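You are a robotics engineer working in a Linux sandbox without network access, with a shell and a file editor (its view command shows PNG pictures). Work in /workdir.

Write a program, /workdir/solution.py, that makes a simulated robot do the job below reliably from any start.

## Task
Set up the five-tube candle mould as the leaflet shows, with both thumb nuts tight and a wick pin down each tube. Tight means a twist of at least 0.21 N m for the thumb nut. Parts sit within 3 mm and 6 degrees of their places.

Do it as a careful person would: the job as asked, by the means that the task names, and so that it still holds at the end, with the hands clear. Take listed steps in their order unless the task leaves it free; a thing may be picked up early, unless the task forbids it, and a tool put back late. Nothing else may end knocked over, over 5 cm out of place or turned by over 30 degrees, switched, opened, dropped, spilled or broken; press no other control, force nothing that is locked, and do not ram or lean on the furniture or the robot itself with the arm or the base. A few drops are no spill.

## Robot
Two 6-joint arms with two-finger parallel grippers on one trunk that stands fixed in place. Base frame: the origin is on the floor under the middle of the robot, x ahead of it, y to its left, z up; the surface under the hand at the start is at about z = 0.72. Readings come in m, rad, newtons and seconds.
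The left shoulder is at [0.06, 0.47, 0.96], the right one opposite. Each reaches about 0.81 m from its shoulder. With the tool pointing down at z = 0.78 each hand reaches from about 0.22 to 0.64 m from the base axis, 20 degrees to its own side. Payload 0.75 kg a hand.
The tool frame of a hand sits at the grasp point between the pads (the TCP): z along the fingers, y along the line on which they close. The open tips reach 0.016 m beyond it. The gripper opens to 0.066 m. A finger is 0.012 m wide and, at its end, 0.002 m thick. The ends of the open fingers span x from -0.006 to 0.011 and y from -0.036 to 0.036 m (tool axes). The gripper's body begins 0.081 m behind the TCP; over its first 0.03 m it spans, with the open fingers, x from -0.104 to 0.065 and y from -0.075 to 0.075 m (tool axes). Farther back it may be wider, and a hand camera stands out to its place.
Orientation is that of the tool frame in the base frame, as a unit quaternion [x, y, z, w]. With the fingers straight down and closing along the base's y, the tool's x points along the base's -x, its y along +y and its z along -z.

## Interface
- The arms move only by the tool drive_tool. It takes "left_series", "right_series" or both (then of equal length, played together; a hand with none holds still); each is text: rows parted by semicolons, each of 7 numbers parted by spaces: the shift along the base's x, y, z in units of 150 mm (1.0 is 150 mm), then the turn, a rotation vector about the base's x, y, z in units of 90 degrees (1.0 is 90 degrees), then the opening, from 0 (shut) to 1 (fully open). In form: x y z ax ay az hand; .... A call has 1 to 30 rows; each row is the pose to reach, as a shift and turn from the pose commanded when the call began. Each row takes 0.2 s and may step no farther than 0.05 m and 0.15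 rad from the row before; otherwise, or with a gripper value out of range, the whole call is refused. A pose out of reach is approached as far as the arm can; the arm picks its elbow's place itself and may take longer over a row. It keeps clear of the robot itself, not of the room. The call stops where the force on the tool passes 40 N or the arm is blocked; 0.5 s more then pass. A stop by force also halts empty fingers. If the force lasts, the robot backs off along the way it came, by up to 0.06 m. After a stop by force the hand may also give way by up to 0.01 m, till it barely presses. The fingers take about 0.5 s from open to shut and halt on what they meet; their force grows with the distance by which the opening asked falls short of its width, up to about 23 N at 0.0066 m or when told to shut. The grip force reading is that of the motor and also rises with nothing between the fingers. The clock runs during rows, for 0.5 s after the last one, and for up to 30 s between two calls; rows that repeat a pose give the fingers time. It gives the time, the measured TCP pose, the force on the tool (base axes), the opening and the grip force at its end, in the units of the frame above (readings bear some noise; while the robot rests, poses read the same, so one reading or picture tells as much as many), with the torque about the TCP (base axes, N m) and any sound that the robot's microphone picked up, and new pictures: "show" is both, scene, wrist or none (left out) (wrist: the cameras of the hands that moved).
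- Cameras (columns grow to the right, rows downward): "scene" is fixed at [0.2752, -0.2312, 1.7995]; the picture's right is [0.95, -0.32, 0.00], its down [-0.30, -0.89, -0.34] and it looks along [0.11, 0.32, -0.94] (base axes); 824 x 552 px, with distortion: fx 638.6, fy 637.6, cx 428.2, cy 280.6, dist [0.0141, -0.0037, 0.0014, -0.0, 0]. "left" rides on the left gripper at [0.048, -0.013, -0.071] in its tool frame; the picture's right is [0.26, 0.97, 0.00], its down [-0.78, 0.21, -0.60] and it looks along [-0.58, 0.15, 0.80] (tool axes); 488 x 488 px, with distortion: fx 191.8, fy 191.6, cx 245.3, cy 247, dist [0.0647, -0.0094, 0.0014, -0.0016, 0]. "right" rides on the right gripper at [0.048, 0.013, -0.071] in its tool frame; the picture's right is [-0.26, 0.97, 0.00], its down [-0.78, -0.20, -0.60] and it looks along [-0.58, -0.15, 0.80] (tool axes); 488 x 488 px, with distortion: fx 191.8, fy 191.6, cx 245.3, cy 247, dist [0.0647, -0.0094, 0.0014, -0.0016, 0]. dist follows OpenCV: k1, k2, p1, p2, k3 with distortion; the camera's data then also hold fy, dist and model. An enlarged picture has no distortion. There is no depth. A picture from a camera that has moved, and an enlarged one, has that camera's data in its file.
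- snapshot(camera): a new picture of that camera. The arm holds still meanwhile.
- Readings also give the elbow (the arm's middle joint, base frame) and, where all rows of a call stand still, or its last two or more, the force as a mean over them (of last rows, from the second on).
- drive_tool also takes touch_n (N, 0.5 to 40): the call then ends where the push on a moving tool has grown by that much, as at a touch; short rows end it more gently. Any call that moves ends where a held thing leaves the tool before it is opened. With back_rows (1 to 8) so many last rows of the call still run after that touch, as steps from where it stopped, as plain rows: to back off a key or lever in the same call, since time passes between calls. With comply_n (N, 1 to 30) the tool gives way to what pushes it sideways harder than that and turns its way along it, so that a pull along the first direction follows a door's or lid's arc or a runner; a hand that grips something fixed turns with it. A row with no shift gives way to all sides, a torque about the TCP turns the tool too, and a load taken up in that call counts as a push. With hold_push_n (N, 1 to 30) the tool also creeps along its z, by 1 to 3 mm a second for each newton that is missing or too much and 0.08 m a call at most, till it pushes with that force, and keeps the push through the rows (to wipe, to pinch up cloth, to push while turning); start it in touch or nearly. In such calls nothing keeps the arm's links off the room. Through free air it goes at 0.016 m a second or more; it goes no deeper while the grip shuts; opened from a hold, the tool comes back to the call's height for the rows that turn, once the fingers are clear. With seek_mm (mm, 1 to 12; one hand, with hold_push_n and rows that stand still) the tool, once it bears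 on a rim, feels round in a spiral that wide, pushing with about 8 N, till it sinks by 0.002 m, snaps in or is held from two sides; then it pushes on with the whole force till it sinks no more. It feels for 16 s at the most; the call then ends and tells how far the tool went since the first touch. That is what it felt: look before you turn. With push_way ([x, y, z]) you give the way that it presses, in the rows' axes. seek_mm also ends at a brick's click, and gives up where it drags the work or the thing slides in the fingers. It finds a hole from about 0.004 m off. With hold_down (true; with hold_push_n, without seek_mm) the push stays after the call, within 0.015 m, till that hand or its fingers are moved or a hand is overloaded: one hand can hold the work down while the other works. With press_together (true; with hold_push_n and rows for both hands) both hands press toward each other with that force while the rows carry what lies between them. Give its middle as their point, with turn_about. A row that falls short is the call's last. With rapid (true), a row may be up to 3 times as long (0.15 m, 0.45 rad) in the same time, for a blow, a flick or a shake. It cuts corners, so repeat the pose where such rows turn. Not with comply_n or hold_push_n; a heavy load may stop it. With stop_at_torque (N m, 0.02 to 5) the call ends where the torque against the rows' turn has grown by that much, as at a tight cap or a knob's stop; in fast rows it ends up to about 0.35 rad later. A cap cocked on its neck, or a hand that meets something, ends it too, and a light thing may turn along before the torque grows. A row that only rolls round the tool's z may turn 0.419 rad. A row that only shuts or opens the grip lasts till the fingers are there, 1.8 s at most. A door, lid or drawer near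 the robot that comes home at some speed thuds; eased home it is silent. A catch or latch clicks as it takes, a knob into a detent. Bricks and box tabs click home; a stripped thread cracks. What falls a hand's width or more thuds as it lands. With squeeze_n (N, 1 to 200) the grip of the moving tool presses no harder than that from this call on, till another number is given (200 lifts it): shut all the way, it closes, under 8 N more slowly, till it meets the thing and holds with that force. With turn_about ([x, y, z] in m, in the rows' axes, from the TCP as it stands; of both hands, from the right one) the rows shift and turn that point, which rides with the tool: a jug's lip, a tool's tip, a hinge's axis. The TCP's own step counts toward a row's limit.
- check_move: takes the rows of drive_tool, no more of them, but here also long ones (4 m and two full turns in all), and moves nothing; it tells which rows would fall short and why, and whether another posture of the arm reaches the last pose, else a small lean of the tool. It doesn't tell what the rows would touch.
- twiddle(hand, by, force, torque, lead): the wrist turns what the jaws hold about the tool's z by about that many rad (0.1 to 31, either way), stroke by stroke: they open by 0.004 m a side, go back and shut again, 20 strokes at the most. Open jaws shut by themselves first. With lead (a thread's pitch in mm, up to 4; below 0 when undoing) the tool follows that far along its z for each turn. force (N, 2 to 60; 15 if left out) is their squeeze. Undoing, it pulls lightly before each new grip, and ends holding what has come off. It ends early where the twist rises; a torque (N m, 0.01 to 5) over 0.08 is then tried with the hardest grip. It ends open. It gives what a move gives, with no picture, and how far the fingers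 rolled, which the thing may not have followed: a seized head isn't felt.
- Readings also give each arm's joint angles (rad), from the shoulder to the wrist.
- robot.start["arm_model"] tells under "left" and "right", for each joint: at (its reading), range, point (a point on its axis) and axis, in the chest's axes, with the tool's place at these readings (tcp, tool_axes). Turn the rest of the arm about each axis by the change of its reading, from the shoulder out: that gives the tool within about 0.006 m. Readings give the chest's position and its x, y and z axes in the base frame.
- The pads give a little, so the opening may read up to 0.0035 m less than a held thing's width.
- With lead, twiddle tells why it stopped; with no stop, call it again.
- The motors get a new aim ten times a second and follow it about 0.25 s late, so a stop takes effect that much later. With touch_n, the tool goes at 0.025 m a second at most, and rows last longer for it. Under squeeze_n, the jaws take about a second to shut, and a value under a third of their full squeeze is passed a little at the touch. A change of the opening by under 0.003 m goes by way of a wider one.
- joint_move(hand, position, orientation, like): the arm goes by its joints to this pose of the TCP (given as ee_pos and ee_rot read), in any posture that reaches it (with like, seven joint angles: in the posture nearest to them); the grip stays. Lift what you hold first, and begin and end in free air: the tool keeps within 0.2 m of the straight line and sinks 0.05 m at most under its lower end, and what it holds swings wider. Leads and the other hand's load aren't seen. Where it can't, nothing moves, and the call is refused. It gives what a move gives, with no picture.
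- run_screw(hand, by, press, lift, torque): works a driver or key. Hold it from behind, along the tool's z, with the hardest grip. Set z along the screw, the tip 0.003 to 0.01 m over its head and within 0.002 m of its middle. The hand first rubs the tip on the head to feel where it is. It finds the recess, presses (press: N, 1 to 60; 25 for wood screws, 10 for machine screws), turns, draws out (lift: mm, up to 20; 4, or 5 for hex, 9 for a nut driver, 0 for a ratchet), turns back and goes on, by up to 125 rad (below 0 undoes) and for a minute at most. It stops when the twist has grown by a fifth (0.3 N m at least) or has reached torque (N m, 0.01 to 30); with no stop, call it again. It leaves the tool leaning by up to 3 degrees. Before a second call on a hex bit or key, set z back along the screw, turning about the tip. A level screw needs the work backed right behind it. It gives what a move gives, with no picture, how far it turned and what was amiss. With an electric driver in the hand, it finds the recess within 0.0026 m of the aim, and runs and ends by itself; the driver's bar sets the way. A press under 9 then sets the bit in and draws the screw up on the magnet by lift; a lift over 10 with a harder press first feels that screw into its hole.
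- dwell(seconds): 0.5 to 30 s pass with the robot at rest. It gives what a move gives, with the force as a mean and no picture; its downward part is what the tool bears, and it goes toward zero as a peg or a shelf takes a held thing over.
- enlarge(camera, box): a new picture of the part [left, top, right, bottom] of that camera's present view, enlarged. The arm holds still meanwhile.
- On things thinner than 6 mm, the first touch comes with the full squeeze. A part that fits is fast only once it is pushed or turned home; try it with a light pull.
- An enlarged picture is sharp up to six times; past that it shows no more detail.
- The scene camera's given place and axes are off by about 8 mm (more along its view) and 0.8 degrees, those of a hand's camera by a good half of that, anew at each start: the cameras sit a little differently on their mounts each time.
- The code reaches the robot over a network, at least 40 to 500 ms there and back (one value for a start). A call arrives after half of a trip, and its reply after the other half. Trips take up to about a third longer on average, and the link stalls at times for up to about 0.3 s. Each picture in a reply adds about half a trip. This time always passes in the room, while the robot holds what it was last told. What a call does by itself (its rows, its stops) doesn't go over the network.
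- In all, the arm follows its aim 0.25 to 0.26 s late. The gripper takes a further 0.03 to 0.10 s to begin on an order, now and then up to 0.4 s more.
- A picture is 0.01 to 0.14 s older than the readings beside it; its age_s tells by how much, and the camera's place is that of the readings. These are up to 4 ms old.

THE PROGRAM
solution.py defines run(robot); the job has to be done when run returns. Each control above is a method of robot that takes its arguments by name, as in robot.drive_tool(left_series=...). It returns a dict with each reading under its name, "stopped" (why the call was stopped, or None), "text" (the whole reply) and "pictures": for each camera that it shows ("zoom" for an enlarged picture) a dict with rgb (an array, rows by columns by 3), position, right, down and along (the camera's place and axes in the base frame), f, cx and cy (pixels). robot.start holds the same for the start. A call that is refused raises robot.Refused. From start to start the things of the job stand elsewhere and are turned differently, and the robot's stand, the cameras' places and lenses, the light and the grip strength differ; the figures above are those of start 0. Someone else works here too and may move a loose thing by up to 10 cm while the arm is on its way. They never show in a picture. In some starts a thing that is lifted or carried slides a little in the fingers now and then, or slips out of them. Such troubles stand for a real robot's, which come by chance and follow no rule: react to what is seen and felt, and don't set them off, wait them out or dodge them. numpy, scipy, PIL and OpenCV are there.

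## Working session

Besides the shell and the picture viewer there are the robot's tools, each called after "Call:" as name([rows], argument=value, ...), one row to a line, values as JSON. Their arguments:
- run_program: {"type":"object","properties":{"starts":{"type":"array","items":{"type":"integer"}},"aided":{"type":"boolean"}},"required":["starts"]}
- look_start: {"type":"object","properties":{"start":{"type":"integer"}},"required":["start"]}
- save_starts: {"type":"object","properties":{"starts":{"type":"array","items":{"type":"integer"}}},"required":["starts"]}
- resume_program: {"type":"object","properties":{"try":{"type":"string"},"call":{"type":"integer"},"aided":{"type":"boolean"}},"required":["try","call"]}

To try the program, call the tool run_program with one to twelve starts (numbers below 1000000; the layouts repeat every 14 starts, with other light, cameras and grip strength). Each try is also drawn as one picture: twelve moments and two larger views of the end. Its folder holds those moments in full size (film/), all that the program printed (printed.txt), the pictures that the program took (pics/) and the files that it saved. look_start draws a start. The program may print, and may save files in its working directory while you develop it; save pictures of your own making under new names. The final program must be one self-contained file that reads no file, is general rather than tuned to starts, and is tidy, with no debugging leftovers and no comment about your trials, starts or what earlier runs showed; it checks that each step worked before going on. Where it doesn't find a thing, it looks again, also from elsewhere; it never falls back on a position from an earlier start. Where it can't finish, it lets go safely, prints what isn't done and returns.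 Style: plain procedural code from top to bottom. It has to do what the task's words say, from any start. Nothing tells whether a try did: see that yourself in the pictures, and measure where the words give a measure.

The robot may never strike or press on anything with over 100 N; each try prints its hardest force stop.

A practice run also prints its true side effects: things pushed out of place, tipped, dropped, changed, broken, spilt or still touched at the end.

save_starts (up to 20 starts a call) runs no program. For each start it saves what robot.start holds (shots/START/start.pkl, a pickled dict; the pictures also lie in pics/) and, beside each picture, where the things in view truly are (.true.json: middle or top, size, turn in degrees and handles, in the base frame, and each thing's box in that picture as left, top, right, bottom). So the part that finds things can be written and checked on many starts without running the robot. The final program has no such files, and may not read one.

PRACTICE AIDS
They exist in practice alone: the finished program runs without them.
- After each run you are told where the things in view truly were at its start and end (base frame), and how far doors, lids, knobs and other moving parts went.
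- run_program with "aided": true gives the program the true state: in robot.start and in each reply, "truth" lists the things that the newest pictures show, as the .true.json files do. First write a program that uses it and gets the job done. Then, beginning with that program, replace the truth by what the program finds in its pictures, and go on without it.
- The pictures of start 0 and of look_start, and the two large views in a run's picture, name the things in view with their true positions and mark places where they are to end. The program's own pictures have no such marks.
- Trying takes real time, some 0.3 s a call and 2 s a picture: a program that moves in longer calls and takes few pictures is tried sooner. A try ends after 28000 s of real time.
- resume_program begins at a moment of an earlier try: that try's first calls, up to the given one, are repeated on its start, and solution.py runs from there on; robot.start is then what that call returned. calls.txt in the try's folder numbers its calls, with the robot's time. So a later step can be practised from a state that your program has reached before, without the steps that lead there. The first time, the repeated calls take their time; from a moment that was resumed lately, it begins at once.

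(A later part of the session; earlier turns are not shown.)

Call:
run_program(starts=[76,77,78,79,80,81,82,83,84,85,86,87], aided=true)

```text
start 76: the program ran to its end; ended at 757 s after 443 calls; force stops 0; side effects: none; picture: runs/026_start76/film.png
truly, at the start (base frame, m): mould base middle [0.454, 0.072, 0.794], turned -92.0 degrees; tip seal middle [0.328, 0.093, 0.735], turned -3.0 degrees; mould tube middle [0.432, 0.475, 0.76], turned 10.0 degrees; wick pin middle [0.577, -0.145, 0.785], turned -110.0 degrees; tip seal middle [0.461, 0.322, 0.735], turned 121.0 degrees; mould tube middle [0.46, 0.388, 0.76], turned -73.0 degrees; wick pin middle [0.56, -0.192, 0.785], turned -110.0 degrees; tip seal middle [0.297, 0.186, 0.735], turned 107.0 degrees; mould tube middle [0.369, -0.029, 0.76], turned -162.0 degrees; wick pin middle [0.543, -0.239, 0.785], turned -110.0 degrees; tip seal middle [0.343, 0.34, 0.735], turned 22.0 degrees; mould tube middle [0.655, 0.282, 0.76], turned 90.0 degrees; wick pin middle [0.616, -0.186, 0.785], turned -110.0 degrees; tip seal middle [0.396, 0.268, 0.735], turned 55.0 degrees; mould tube middle [0.322, 0.237, 0.76], turned -127.0 degrees; wick pin middle [0.599, -0.233, 0.785], turned -110.0 degrees
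truly, at the end (base frame, m): mould base middle [0.454, 0.072, 0.794], turned -92.0 degrees; tip seal middle [0.328, 0.093, 0.735], turned -3.0 degrees; mould tube middle [0.44, 0.497, 0.76], turned -134.0 degrees; wick pin middle [0.577, -0.146, 0.785], turned -106.0 degrees; tip seal middle [0.457, 0.323, 0.735], turned 121.0 degrees; mould tube middle [0.455, -0.172, 0.76], turned -128.0 degrees; wick pin middle [0.56, -0.193, 0.785], turned -110.0 degrees; tip seal middle [0.422, -0.286, 0.735], turned -90.0 degrees; mould tube middle [0.369, -0.025, 0.76], turned -151.0 degrees; wick pin middle [0.543, -0.24, 0.785], turned -110.0 degrees; tip seal middle [0.343, 0.34, 0.735], turned 22.0 degrees; mould tube middle [0.655, 0.282, 0.76], turned 90.0 degrees; wick pin middle [0.615, -0.186, 0.785], turned -110.0 degrees; tip seal middle [0.396, 0.268, 0.735], turned 55.0 degrees; mould tube middle [0.322, 0.237, 0.76], turned -127.0 degrees; wick pin middle [0.598, -0.233, 0.785], turned -144.0 degrees
pin:0 trough:0 nut:0 seal:0 tube:1 pin:0 tube:0 bar:0 seal:0
real 1210 cpu 184 sim 757

start 77: the program ran to its end; ended at 1102 s after 508 calls; force stops 0; side effects: none; picture: runs/026_start77/film.png
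truly, at the start (base frame, m): mould base middle [0.333, -0.079, 0.794], turned -60.0 degrees; tip seal middle [0.307, 0.254, 0.735], turned 48.0 degrees; mould tube middle [0.606, 0.334, 0.76], turned -163.0 degrees; wick pin middle [0.499, -0.218, 0.785], turned -97.0 degrees; tip seal middle [0.265, 0.337, 0.735], turned -6.0 degrees; mould tube middle [0.423, 0.114, 0.76], turned -15.0 degrees; wick pin middle [0.493, -0.268, 0.785], turned -97.0 degrees; tip seal middle [0.341, 0.109, 0.735], turned 95.0 degrees; mould tube middle [0.554, 0.386, 0.76], turned 88.0 degrees; wick pin middle [0.487, -0.318, 0.785], turned -97.0 degrees; tip seal middle [0.467, 0.294, 0.735], turned -28.0 degrees; mould tube middle [0.454, 0.188, 0.76], turned -174.0 degrees; wick pin middle [0.546, -0.25, 0.785], turned -97.0 degrees; tip seal middle [0.238, 0.142, 0.735], turned 179.0 degrees; mould tube middle [0.391, 0.23, 0.76], turned -125.0 degrees; wick pin middle [0.539, -0.299, 0.785], turned -97.0 degrees
truly, at the end (base frame, m): 
seal:0 pin:0 tube:0 nut:0 pin:FAIL trough:0 bar:0 tube:0 seal:0
real 1478 cpu 222 sim 1101

start 78: the program ran to its end; ended at 975 s after 476 calls; force stops 0; side effects: none; picture: runs/026_start78/film.png
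truly, at the start (base frame, m): mould base middle [0.451, 0.001, 0.794], turned -87.0 degrees; tip seal middle [0.584, 0.373, 0.735], turned -39.0 degrees; mould tube middle [0.282, 0.3, 0.76], turned -22.0 degrees; wick pin middle [0.586, -0.22, 0.785], turned -99.0 degrees; tip seal middle [0.406, 0.3, 0.735], turned 180.0 degrees; mould tube middle [0.737, 0.284, 0.76], turned 24.0 degrees; wick pin middle [0.578, -0.27, 0.785], turned -99.0 degrees; tip seal middle [0.32, 0.238, 0.735], turned 17.0 degrees; mould tube middle [0.364, -0.039, 0.76], turned 37.0 degrees; wick pin middle [0.571, -0.319, 0.785], turned -99.0 degrees; tip seal middle [0.254, 0.042, 0.735], turned -154.0 degrees; mould tube middle [0.45, 0.205, 0.76], turned 146.0 degrees; wick pin middle [0.632, -0.253, 0.785], turned -99.0 degrees; tip seal middle [0.442, 0.401, 0.735], turned -91.0 degrees; mould tube middle [0.505, 0.196, 0.76], turned 168.0 degrees; wick pin middle [0.624, -0.302, 0.785], turned -99.0 degrees
truly, at the end (base frame, m): mould base middle [0.451, 0.001, 0.794], turned -87.0 degrees; tip seal middle [0.584, 0.373, 0.735], turned -39.0 degrees; mould tube middle [0.282, 0.3, 0.76], turned -22.0 degrees; wick pin middle [0.586, -0.22, 0.785], turned -99.0 degrees; tip seal middle [0.403, 0.301, 0.735], turned -178.0 degrees; mould tube middle [0.737, 0.284, 0.76], turned 24.0 degrees; wick pin middle [0.578, -0.27, 0.785], turned -99.0 degrees; tip seal middle [0.328, 0.047, 0.735], turned 29.0 degrees; mould tube middle [0.364, -0.039, 0.76], turned 37.0 degrees; wick pin middle [0.572, -0.319, 0.785], turned -106.0 degrees; tip seal middle [0.253, 0.043, 0.735], turned -154.0 degrees; mould tube middle [0.26, -0.113, 0.76], turned 26.0 degrees; wick pin middle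 [0.632, -0.253, 0.785], turned -99.0 degrees; tip seal middle [0.442, 0.401, 0.735], turned -91.0 degrees; mould tube middle [0.259, -0.238, 0.76], turned 87.0 degrees; wick pin middle [0.625, -0.303, 0.785], turned -49.0 degrees
seal:0 seal:0 tube:0 pin:0 nut:0 bar:0 tube:0 pin:0 trough:0
real 1305 cpu 181 sim 968

start 79: the program ran to its end; ended at 1085 s after 547 calls; force stops 0; side effects: none; picture: runs/026_start79/film.png
truly, at the start (base frame, m): mould base middle [0.356, -0.069, 0.794], turned -89.0 degrees; tip seal middle [0.665, 0.209, 0.735], turned 40.0 degrees; mould tube middle [0.407, 0.305, 0.76], turned -23.0 degrees; wick pin middle [0.415, -0.309, 0.785], turned -96.0 degrees; tip seal middle [0.465, 0.282, 0.735], turned 176.0 degrees; mould tube middle [0.464, 0.079, 0.76], turned 88.0 degrees; wick pin middle [0.41, -0.359, 0.785], turned -96.0 degrees; tip seal middle [0.338, 0.143, 0.735], turned 177.0 degrees; mould tube middle [0.455, -0.038, 0.76], turned 133.0 degrees; wick pin middle [0.404, -0.409, 0.785], turned -96.0 degrees; tip seal middle [0.399, 0.164, 0.735], turned 95.0 degrees; mould tube middle [0.565, 0.302, 0.76], turned -135.0 degrees; wick pin middle [0.462, -0.339, 0.785], turned -96.0 degrees; tip seal middle [0.47, 0.164, 0.735], turned -133.0 degrees; mould tube middle [0.529, 0.251, 0.76], turned 62.0 degrees; wick pin middle [0.457, -0.389, 0.785], turned -96.0 degrees
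truly, at the end (base frame, m): mould base middle [0.356, -0.069, 0.794], turned -89.0 degrees; tip seal middle [0.665, 0.209, 0.735], turned 40.0 degrees; mould tube middle [0.407, 0.305, 0.76], turned -23.0 degrees; wick pin middle [0.414, -0.31, 0.785], turned -96.0 degrees; tip seal middle [0.465, 0.282, 0.735], turned 176.0 degrees; mould tube middle [0.578, -0.303, 0.76], turned 64.0 degrees; wick pin middle [0.408, -0.359, 0.785], turned -96.0 degrees; tip seal middle [0.471, -0.237, 0.735], turned 33.0 degrees; mould tube middle [0.455, -0.038, 0.76], turned 133.0 degrees; tip seal middle [0.398, 0.164, 0.735], turned 96.0 degrees; mould tube middle [0.565, 0.302, 0.76], turned -135.0 degrees; wick pin middle [0.294, -0.36, 0.724], turned 93.0 degrees; tip seal middle [0.576, -0.357, 0.735], turned -69.0 degrees; mould tube middle [0.531, 0.258, 0.76], turned 60.0 degrees; wick pin middle [0.455, -0.39, 0.785], turned -96.0 degrees; pouring trough middle [0.542, -0.129, 0.731], turned -80.0 degrees
nut:0 seal:0 seal:0 tube:0 trough:0 pin:0 tube:0 pin:FAIL bar:FAIL
real 1558 cpu 299 sim 1084

start 80: the program ran to its end; ended at 1315 s after 624 calls; force stops 0; side effects: none; picture: runs/026_start80/film.png
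truly, at the start (base frame, m): mould base middle [0.387, 0.059, 0.794], turned -104.0 degrees; tip seal middle [0.248, 0.239, 0.735], turned -176.0 degrees; mould tube middle [0.475, 0.472, 0.76], turned -102.0 degrees; wick pin middle [0.516, -0.123, 0.785], turned -96.0 degrees; tip seal middle [0.395, 0.283, 0.735], turned -102.0 degrees; mould tube middle [0.603, 0.484, 0.76], turned 137.0 degrees; wick pin middle [0.512, -0.172, 0.785], turned -96.0 degrees; tip seal middle [0.455, 0.247, 0.735], turned 67.0 degrees; mould tube middle [0.74, 0.332, 0.76], turned -45.0 degrees; wick pin middle [0.507, -0.222, 0.785], turned -96.0 degrees; tip seal middle [0.401, 0.409, 0.735], turned -166.0 degrees; mould tube middle [0.542, 0.348, 0.764], turned 67.0 degrees; wick pin middle [0.564, -0.152, 0.785], turned -96.0 degrees; tip seal middle [0.739, 0.265, 0.735], turned -89.0 degrees; mould tube middle [0.332, 0.351, 0.76], turned 41.0 degrees; wick pin middle [0.559, -0.202, 0.785], turned -96.0 degrees
truly, at the end (base frame, m): mould base middle [0.387, 0.059, 0.794], turned -104.0 degrees; tip seal middle [0.537, -0.34, 0.735], turned -57.0 degrees; mould tube middle [0.475, 0.472, 0.76], turned -102.0 degrees; wick pin middle [0.516, -0.123, 0.785], turned -96.0 degrees; tip seal middle [0.395, 0.283, 0.735], turned -102.0 degrees; mould tube middle [0.49, -0.299, 0.76], turned 165.0 degrees; wick pin middle [0.519, -0.088, 0.724], turned -65.0 degrees; tip seal middle [0.455, 0.247, 0.735], turned 67.0 degrees; mould tube middle [0.74, 0.332, 0.76], turned -45.0 degrees; wick pin middle [0.507, -0.222, 0.785], turned -96.0 degrees; tip seal middle [0.401, 0.409, 0.735], turned -166.0 degrees; mould tube middle [0.542, 0.348, 0.764], turned 67.0 degrees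; wick pin middle [0.564, -0.153, 0.785], turned -96.0 degrees; tip seal middle [0.762, 0.256, 0.733], turned -99.0 degrees; mould tube middle [0.407, -0.328, 0.76], turned 70.0 degrees; wick pin middle [0.559, -0.202, 0.785], turned -96.0 degrees
nut:0 tube:0 pin:0 seal:FAIL pin:FAIL trough:0 bar:0 seal:0 tube:1
real 1814 cpu 317 sim 1314

start 81: the program ran to its end; ended at 1076 s after 554 calls; force stops 1, the hardest at 40 N; side effects: tm tube1 on the floor; picture: runs/026_start81/film.png
truly, at the start (base frame, m): mould base middle [0.438, -0.04, 0.794], turned -90.0 degrees; tip seal middle [0.543, 0.091, 0.735], turned -77.0 degrees; mould tube middle [0.463, 0.189, 0.76], turned 35.0 degrees; wick pin middle [0.439, -0.287, 0.785], turned -82.0 degrees; tip seal middle [0.62, 0.352, 0.735], turned 9.0 degrees; mould tube middle [0.311, 0.206, 0.76], turned 31.0 degrees; wick pin middle [0.447, -0.337, 0.785], turned -82.0 degrees; tip seal middle [0.373, 0.179, 0.735], turned 158.0 degrees; mould tube middle [0.36, 0.287, 0.76], turned -132.0 degrees; wick pin middle [0.454, -0.386, 0.785], turned -82.0 degrees; tip seal middle [0.629, 0.05, 0.735], turned 102.0 degrees; mould tube middle [0.448, 0.273, 0.76], turned -92.0 degrees; wick pin middle [0.493, -0.305, 0.785], turned -82.0 degrees; tip seal middle [0.68, 0.244, 0.735], turned 16.0 degrees; mould tube middle [0.549, 0.021, 0.76], turned -161.0 degrees; wick pin middle [0.5, -0.354, 0.785], turned -82.0 degrees
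truly, at the end (base frame, m): mould base middle [0.438, -0.04, 0.794], turned -90.0 degrees; tip seal middle [0.542, 0.092, 0.735], turned -78.0 degrees; mould tube middle [0.463, 0.189, 0.76], turned 35.0 degrees; tip seal middle [0.62, 0.352, 0.735], turned 9.0 degrees; mould tube middle [0.046, -0.248, 0.012], turned 137.0 degrees; wick pin middle [0.447, -0.337, 0.785], turned -82.0 degrees; tip seal middle [0.373, 0.179, 0.735], turned 158.0 degrees; mould tube middle [0.36, 0.287, 0.76], turned -132.0 degrees; wick pin middle [0.454, -0.386, 0.785], turned -84.0 degrees; tip seal middle [0.629, 0.05, 0.735], turned 102.0 degrees; mould tube middle [0.448, 0.273, 0.76], turned -92.0 degrees; wick pin middle [0.492, -0.305, 0.785], turned -82.0 degrees; tip seal middle [0.68, 0.244, 0.735], turned 16.0 degrees; mould tube middle [0.549, 0.021, 0.76], turned -161.0 degrees; wick pin middle [0.499, -0.354, 0.785], turned -82.0 degrees; pouring trough middle [0.338, -0.116, 0.739], turned -85.0 degrees
seal:0 trough:FAIL tube:FAIL tube:FAIL nut:0 seal:0 pin:0 pin:0 bar:FAIL
real 1704 cpu 345 sim 1075

start 82: the program ran to its end; ended at 844 s after 478 calls; force stops 0; side effects: none; picture: runs/026_start82/film.png
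truly, at the start (base frame, m): mould base middle [0.46, 0.059, 0.794], turned -91.0 degrees; tip seal middle [0.439, 0.496, 0.735], turned 4.0 degrees; mould tube middle [0.27, 0.109, 0.76], turned -166.0 degrees; wick pin middle [0.517, -0.19, 0.785], turned -66.0 degrees; tip seal middle [0.338, 0.138, 0.735], turned -5.0 degrees; mould tube middle [0.441, 0.344, 0.76], turned -107.0 degrees; wick pin middle [0.538, -0.235, 0.785], turned -66.0 degrees; tip seal middle [0.344, 0.213, 0.735], turned -52.0 degrees; mould tube middle [0.296, -0.011, 0.76], turned -3.0 degrees; wick pin middle [0.558, -0.281, 0.785], turned -66.0 degrees; tip seal middle [0.544, 0.5, 0.735], turned 165.0 degrees; mould tube middle [0.357, 0.374, 0.76], turned 97.0 degrees; wick pin middle [0.573, -0.192, 0.785], turned -66.0 degrees; tip seal middle [0.439, 0.416, 0.735], turned -99.0 degrees; mould tube middle [0.289, 0.057, 0.76], turned -62.0 degrees; wick pin middle [0.593, -0.237, 0.785], turned -66.0 degrees
truly, at the end (base frame, m): mould base middle [0.46, 0.059, 0.794], turned -91.0 degrees; tip seal middle [0.437, 0.498, 0.735], turned 9.0 degrees; mould tube middle [0.27, 0.109, 0.76], turned -166.0 degrees; wick pin middle [0.517, -0.19, 0.785], turned -66.0 degrees; tip seal middle [0.336, 0.142, 0.735], turned -5.0 degrees; mould tube middle [0.438, 0.346, 0.76], turned -107.0 degrees; wick pin middle [0.537, -0.234, 0.785], turned -63.0 degrees; tip seal middle [0.344, 0.213, 0.735], turned -52.0 degrees; mould tube middle [0.296, -0.011, 0.76], turned -3.0 degrees; wick pin middle [0.558, -0.281, 0.785], turned -66.0 degrees; tip seal middle [0.544, 0.5, 0.735], turned 165.0 degrees; mould tube middle [0.257, -0.127, 0.76], turned 22.0 degrees; wick pin middle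 [0.375, -0.289, 0.724], turned -50.0 degrees; tip seal middle [0.439, 0.416, 0.735], turned -99.0 degrees; mould tube middle [0.289, 0.057, 0.76], turned -62.0 degrees; wick pin middle [0.593, -0.237, 0.785], turned -76.0 degrees
nut:0 bar:FAIL seal:0 tube:0 pin:FAIL tube:1 trough:0 seal:0 pin:0
real 1471 cpu 264 sim 841

start 83: the program ran to its end; ended at 675 s after 404 calls; force stops 0; side effects: none; picture: runs/026_start83/film.png
truly, at the start (base frame, m): mould base middle [0.44, 0.106, 0.794], turned -97.0 degrees; tip seal middle [0.661, 0.431, 0.735], turned -25.0 degrees; mould tube middle [0.268, 0.359, 0.76], turned -126.0 degrees; wick pin middle [0.531, -0.133, 0.785], turned -72.0 degrees; tip seal middle [0.352, 0.26, 0.735], turned 103.0 degrees; mould tube middle [0.297, 0.265, 0.76], turned 147.0 degrees; wick pin middle [0.547, -0.181, 0.785], turned -72.0 degrees; tip seal middle [0.29, 0.072, 0.735], turned 123.0 degrees; mould tube middle [0.482, 0.413, 0.76], turned 100.0 degrees; wick pin middle [0.562, -0.229, 0.785], turned -72.0 degrees; tip seal middle [0.239, 0.31, 0.735], turned 78.0 degrees; mould tube middle [0.434, 0.353, 0.76], turned 175.0 degrees; wick pin middle [0.587, -0.142, 0.785], turned -72.0 degrees; tip seal middle [0.455, 0.523, 0.735], turned 161.0 degrees; mould tube middle [0.739, 0.46, 0.76], turned -75.0 degrees; wick pin middle [0.602, -0.19, 0.785], turned -72.0 degrees
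truly, at the end (base frame, m): mould base middle [0.44, 0.106, 0.794], turned -97.0 degrees; tip seal middle [0.656, 0.431, 0.735], turned -25.0 degrees; mould tube middle [0.26, 0.01, 0.76], turned 106.0 degrees; wick pin middle [0.531, -0.131, 0.785], turned -62.0 degrees; tip seal middle [0.352, 0.26, 0.735], turned 103.0 degrees; mould tube middle [0.297, 0.265, 0.76], turned 147.0 degrees; wick pin middle [0.547, -0.181, 0.785], turned -72.0 degrees; tip seal middle [0.29, 0.072, 0.735], turned 123.0 degrees; mould tube middle [0.482, 0.413, 0.76], turned 100.0 degrees; wick pin middle [0.562, -0.227, 0.785], turned -56.0 degrees; tip seal middle [0.239, 0.31, 0.735], turned 78.0 degrees; mould tube middle [0.434, 0.353, 0.76], turned 175.0 degrees; wick pin middle [0.587, -0.142, 0.785], turned -72.0 degrees; tip seal middle [0.455, 0.523, 0.735], turned 161.0 degrees; mould tube middle [0.736, 0.459, 0.76], turned -75.0 degrees; wick pin middle [0.602, -0.189, 0.785], turned -72.0 degrees
seal:0 bar:0 tube:0 pin:0 seal:0 trough:0 pin:0 nut:1 tube:0
real 1139 cpu 172 sim 675

start 84: the program ran to its end; ended at 1214 s after 535 calls; force stops 0; side effects: none; picture: runs/026_start84/film.png
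truly, at the start (base frame, m): mould base middle [0.51, 0.097, 0.794], turned -89.0 degrees; tip seal middle [0.51, 0.387, 0.735], turned 94.0 degrees; mould tube middle [0.714, 0.343, 0.76], turned -38.0 degrees; wick pin middle [0.524, -0.13, 0.785], turned -73.0 degrees; tip seal middle [0.25, 0.338, 0.735], turned 48.0 degrees; mould tube middle [0.699, 0.148, 0.76], turned 11.0 degrees; wick pin middle [0.539, -0.178, 0.785], turned -73.0 degrees; tip seal middle [0.521, 0.505, 0.735], turned -43.0 degrees; mould tube middle [0.383, 0.104, 0.76], turned 86.0 degrees; wick pin middle [0.554, -0.226, 0.785], turned -73.0 degrees; tip seal middle [0.696, 0.512, 0.735], turned 121.0 degrees; mould tube middle [0.421, 0.162, 0.76], turned -114.0 degrees; wick pin middle [0.579, -0.139, 0.785], turned -73.0 degrees; tip seal middle [0.315, 0.288, 0.735], turned -57.0 degrees; mould tube middle [0.392, 0.255, 0.76], turned 150.0 degrees; wick pin middle [0.594, -0.187, 0.785], turned -73.0 degrees
truly, at the end (base frame, m): mould base middle [0.51, 0.097, 0.794], turned -89.0 degrees; tip seal middle [0.51, 0.387, 0.735], turned 94.0 degrees; mould tube middle [0.705, 0.42, 0.732], turned 4.0 degrees; wick pin middle [0.525, -0.129, 0.785], turned -82.0 degrees; tip seal middle [0.25, 0.338, 0.735], turned 48.0 degrees; mould tube middle [0.699, 0.148, 0.76], turned 11.0 degrees; wick pin middle [0.538, -0.176, 0.785], turned -73.0 degrees; tip seal middle [0.401, -0.135, 0.735], turned -123.0 degrees; mould tube middle [0.383, 0.104, 0.76], turned 86.0 degrees; wick pin middle [0.554, -0.226, 0.785], turned -73.0 degrees; tip seal middle [0.696, 0.512, 0.735], turned 121.0 degrees; mould tube middle [0.421, 0.162, 0.76], turned -114.0 degrees; wick pin middle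 [0.58, -0.139, 0.785], turned -73.0 degrees; tip seal middle [0.315, 0.288, 0.735], turned -57.0 degrees; mould tube middle [0.385, 0.257, 0.76], turned 146.0 degrees; wick pin middle [0.583, -0.154, 0.774], turned -146.0 degrees
trough:0 tube:FAIL tube:0 pin:0 bar:FAIL seal:0 seal:0 nut:0 pin:0
real 1696 cpu 326 sim 1212

start 85: the program ran to its end; ended at 756 s after 426 calls; force stops 0; side effects: none; picture: runs/026_start85/film.png
truly, at the start (base frame, m): mould base middle [0.341, 0.014, 0.794], turned -98.0 degrees; tip seal middle [0.43, 0.258, 0.735], turned -178.0 degrees; mould tube middle [0.392, 0.485, 0.76], turned -25.0 degrees; wick pin middle [0.442, -0.114, 0.785], turned -79.0 degrees; tip seal middle [0.464, 0.339, 0.735], turned 92.0 degrees; mould tube middle [0.467, 0.075, 0.76], turned -100.0 degrees; wick pin middle [0.452, -0.164, 0.785], turned -79.0 degrees; tip seal middle [0.666, 0.382, 0.735], turned -15.0 degrees; mould tube middle [0.285, 0.288, 0.76], turned 0.0 degrees; wick pin middle [0.461, -0.213, 0.785], turned -79.0 degrees; tip seal middle [0.246, 0.15, 0.735], turned 163.0 degrees; mould tube middle [0.498, 0.475, 0.76], turned 56.0 degrees; wick pin middle [0.496, -0.13, 0.785], turned -79.0 degrees; tip seal middle [0.459, 0.198, 0.735], turned -1.0 degrees; mould tube middle [0.366, 0.374, 0.76], turned 149.0 degrees; wick pin middle [0.505, -0.179, 0.785], turned -79.0 degrees
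truly, at the end (base frame, m): mould base middle [0.341, 0.014, 0.794], turned -98.0 degrees; tip seal middle [0.43, 0.258, 0.735], turned -178.0 degrees; mould tube middle [0.392, 0.485, 0.76], turned -25.0 degrees; wick pin middle [0.442, -0.114, 0.785], turned -80.0 degrees; tip seal middle [0.464, 0.339, 0.735], turned 92.0 degrees; mould tube middle [0.373, -0.199, 0.76], turned 123.0 degrees; wick pin middle [0.451, -0.164, 0.785], turned -80.0 degrees; tip seal middle [0.667, 0.384, 0.735], turned -14.0 degrees; mould tube middle [0.285, 0.288, 0.76], turned 0.0 degrees; wick pin middle [0.462, -0.213, 0.785], turned -73.0 degrees; tip seal middle [0.246, 0.15, 0.735], turned 163.0 degrees; mould tube middle [0.498, 0.475, 0.76], turned 56.0 degrees; wick pin middle [0.495, -0.129, 0.785], turned -91.0 degrees; tip seal middle [0.571, -0.276, 0.735], turned -110.0 degrees; mould tube middle [0.366, 0.374, 0.76], turned 149.0 degrees; wick pin middle [0.505, -0.179, 0.785], turned -80.0 degrees
tube:0 seal:0 bar:0 pin:0 tube:0 pin:0 seal:0 trough:0 nut:0
real 1208 cpu 178 sim 755

start 86: the program ran to its end; ended at 1068 s after 528 calls; force stops 0; side effects: none; picture: runs/026_start86/film.png
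truly, at the start (base frame, m): mould base middle [0.278, 0.247, 0.794], turned -65.0 degrees; tip seal middle [0.295, 0.446, 0.735], turned 103.0 degrees; mould tube middle [0.239, 0.44, 0.76], turned 149.0 degrees; wick pin middle [0.548, -0.108, 0.785], turned -103.0 degrees; tip seal middle [0.457, 0.431, 0.735], turned -123.0 degrees; mould tube middle [0.421, 0.177, 0.76], turned 15.0 degrees; wick pin middle [0.537, -0.157, 0.785], turned -103.0 degrees; tip seal middle [0.367, 0.006, 0.735], turned -11.0 degrees; mould tube middle [0.721, 0.376, 0.76], turned 177.0 degrees; wick pin middle [0.526, -0.206, 0.785], turned -103.0 degrees; tip seal middle [0.626, 0.15, 0.735], turned -8.0 degrees; mould tube middle [0.425, 0.367, 0.76], turned 27.0 degrees; wick pin middle [0.591, -0.144, 0.785], turned -103.0 degrees; tip seal middle [0.488, 0.525, 0.735], turned -126.0 degrees; mould tube middle [0.41, 0.307, 0.76], turned 13.0 degrees; wick pin middle [0.58, -0.193, 0.785], turned -103.0 degrees
truly, at the end (base frame, m): mould base middle [0.278, 0.247, 0.794], turned -65.0 degrees; tip seal middle [0.412, -0.071, 0.735], turned 60.0 degrees; mould tube middle [0.238, 0.441, 0.76], turned 150.0 degrees; wick pin middle [0.536, -0.116, 0.821], turned -109.0 degrees; tip seal middle [0.457, 0.431, 0.735], turned -123.0 degrees; mould tube middle [0.421, 0.177, 0.76], turned 15.0 degrees; wick pin middle [0.537, -0.157, 0.785], turned -103.0 degrees; tip seal middle [0.367, 0.006, 0.735], turned -11.0 degrees; mould tube middle [0.721, 0.376, 0.76], turned 177.0 degrees; wick pin middle [0.525, -0.206, 0.785], turned -103.0 degrees; tip seal middle [0.626, 0.15, 0.735], turned -8.0 degrees; mould tube middle [0.423, 0.368, 0.76], turned 27.0 degrees; wick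 pin middle [0.591, -0.144, 0.785], turned -103.0 degrees; tip seal middle [0.27, -0.003, 0.735], turned 140.0 degrees; mould tube middle [0.322, -0.006, 0.76], turned -35.0 degrees; wick pin middle [0.58, -0.191, 0.785], turned -114.0 degrees
seal:0 bar:0 tube:0 nut:0 pin:FAIL pin:0 tube:0 trough:0 seal:0
real 1539 cpu 254 sim 1068

start 87: the program ran to its end; ended at 1324 s after 647 calls; force stops 0; side effects: none; picture: runs/026_start87/film.png
truly, at the start (base frame, m): mould base middle [0.438, -0.042, 0.794], turned -92.0 degrees; tip seal middle [0.472, 0.287, 0.735], turned -177.0 degrees; mould tube middle [0.297, 0.032, 0.76], turned -34.0 degrees; wick pin middle [0.496, -0.253, 0.785], turned -59.0 degrees; tip seal middle [0.24, 0.032, 0.735], turned -28.0 degrees; mould tube middle [0.449, 0.211, 0.76], turned 138.0 degrees; wick pin middle [0.522, -0.296, 0.785], turned -59.0 degrees; tip seal middle [0.259, 0.117, 0.735], turned 75.0 degrees; mould tube middle [0.685, 0.277, 0.76], turned -177.0 degrees; wick pin middle [0.547, -0.339, 0.785], turned -59.0 degrees; tip seal middle [0.653, 0.36, 0.735], turned 20.0 degrees; mould tube middle [0.538, 0.216, 0.764], turned -37.0 degrees; wick pin middle [0.552, -0.249, 0.785], turned -59.0 degrees; tip seal middle [0.395, 0.331, 0.735], turned 113.0 degrees; mould tube middle [0.465, 0.358, 0.76], turned 135.0 degrees; wick pin middle [0.578, -0.292, 0.785], turned -59.0 degrees
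truly, at the end (base frame, m): mould base middle [0.438, -0.042, 0.794], turned -92.0 degrees; tip seal middle [0.472, 0.287, 0.735], turned -177.0 degrees; mould tube middle [0.297, 0.032, 0.76], turned -34.0 degrees; wick pin middle [0.495, -0.253, 0.785], turned -59.0 degrees; tip seal middle [0.38, -0.298, 0.735], turned -122.0 degrees; mould tube middle [0.283, -0.209, 0.76], turned -43.0 degrees; wick pin middle [0.521, -0.296, 0.785], turned -59.0 degrees; tip seal middle [0.318, -0.053, 0.735], turned -163.0 degrees; mould tube middle [0.685, 0.277, 0.76], turned -177.0 degrees; wick pin middle [0.547, -0.339, 0.785], turned -59.0 degrees; tip seal middle [0.653, 0.36, 0.735], turned 20.0 degrees; mould tube middle [0.53, 0.185, 0.752], turned -7.0 degrees; wick pin middle [0.552, -0.248, 0.785], turned -59.0 degrees; tip seal middle [0.395, 0.331, 0.735], turned 113.0 degrees; mould tube middle [0.465, 0.358, 0.76], turned 135.0 degrees; wick pin middle [0.577, -0.292, 0.785], turned -22.0 degrees
bar:0 nut:0 seal:0 pin:0 tube:0 tube:0 pin:0 seal:1 trough:FAIL
real 1783 cpu 343 sim 1323
```

```bash
cd /workdir; ls; wc -l src/*.py; cat tools/lg.sh; cat exp/e9.py
```

```text
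__pycache__
build.sh
exp
pics
runs
shots
solution.py
src
start0
tools
v
   141 src/10_core.py
   140 src/20_shapes.py
   167 src/30_fit.py
   148 src/40_robot.py
   227 src/45_move.py
   316 src/50_find.py
    97 src/60_calibrate.py
   294 src/70_plan.py
   421 src/80_handle.py
   139 src/90_run.py
  2090 total
#!/bin/bash
# lg.sh run [from to]: log without moves, or with moves for a range of calls
f=/workdir/runs/$1/log.txt
if [ -n "$2" ]; then awk -v a=$2 -v b=$3 '$1>=a && $1<=b' $f | sed 's/  */ /g' | cut -c1-170; else grep -v '  \. \|>park\|>sight\|>line_up\|>lower\|>let_go' $f | sed 's/  */ /g' | cut -c1-130; fi
_call2 = call
def call(control, **k):
    r = _call2(control, **k)
    for u in r.get('truth') or ():
        key = (u['name'], tuple(np.round(u.get('centre') or [0], 2)))
        if DEV.get('watch') and control != 'drive_tool' and key not in DEV.setdefault('seen', set()) and (u.get('tilt') or 0) > 8:
            DEV['seen'].add(key); log('TRUE', u['name'], u.get('centre'), u.get('yaw'), u.get('tilt'))
    return r
def main(robot):
    set_up(robot); calibrate(); survey()
    rng = np.random.default_rng(int(abs(base_pose()[0, 3]) * 1000)); res = []
    f_halts, f_leave, f_take = halts_for, leave_at_halt, take
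    globals()['halts_for'] = lambda t, h: [(upright(DEV['home']), None)] if t['kind'] == 'pin' else f_halts(t, h)
    globals()['leave_at_halt'] = lambda t, w: put_down(w['hand']) if t['kind'] == 'pin' else f_leave(t, w)
    def tk(*a): DEV['watch'] = False; f_take(*a)
    globals()['take'] = tk
    t0 = time.time()
    for kind in rng.permutation(['seal', 'seal', 'tube', 'tube', 'nut', 'pin', 'pin', 'bar', 'trough']):
        kind = str(kind)
        if time.time() - t0 > 3000: break
        try:
            cand = [t for t in loose(kind) if not t.get('skip') and lean_of(t['pose']) < .1]
            ways = [(t, plan(kind, t['pose'], t['pose'], besides(t))) for t in (cand[i] for i in rng.permutation(len(cand))[:3])]
            ways = [w for w in ways if w[1]['cost'] < np.inf]
            if not ways: continue
            th, way = ways[0]; hand = way['hand']; DEV['home'] = th['pose']
            take(hand, th, way['take']); h = rng.uniform(0, 15 if kind == 'pin' else 110)
            go(hand, shift(z=h) @ tool_pose(hand)); ARM[hand]['held'] = None; forget(th)
            grip(hand, PARTS[kind]['width'] + 3); grip(hand, 0); log('DROP', brief(th), round(h))
        except (Trouble, robot.Refused) as e: log('DROP trouble', kind, e)
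        ok = False; WORLD['setbacks'] = 1; c0 = DEV['calls']
        for n in range(3):
            try:
                DEV['watch'] = True; survey()
                if any(ARM[h]['held'] for h in HANDS):
                    for h in HANDS:
                        if ARM[h]['held']: put_down(h)
                    survey()
                for t in loose():
                    if t.get('skip'): continue
                    if t['rest']: stand_up(t)
                    elif t['kind'] in PARTS and lean_of(t['pose']) > .15:
                        w = plan_halt(t, slot_pose(t['kind'], open_slots(t['kind'])[0]))
                        if w['cost'] == np.inf: raise Trouble('no way for leaning')
                        move_to_halt(t, w)
                if not missing(): ok = True; break
                if n: break
            except (Trouble, robot.Refused) as e: log('PRINT Setback', e); WORLD['setbacks'] += 1
        log('RESULT', kind, ok, n, DEV['calls'] - c0); res.append('%s:%s' % (kind, n if ok else 'FAIL'))
        if not ok:
            for h in HANDS:
                if ARM[h]['held']: t = ARM[h]['held']; ARM[h]['held'] = None; forget(t); grip(h, 60)
            for t in loose():
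                if t['rest'] or lean_of(t['pose']) > .15: t['skip'] = True
            while missing(): THINGS.append(dict(kind=missing()[0], pose=shift(3000, 3000, 720), rest=0, slot=None, skip=True))
        WORLD['setbacks'] = 0
    _print(*res)
```

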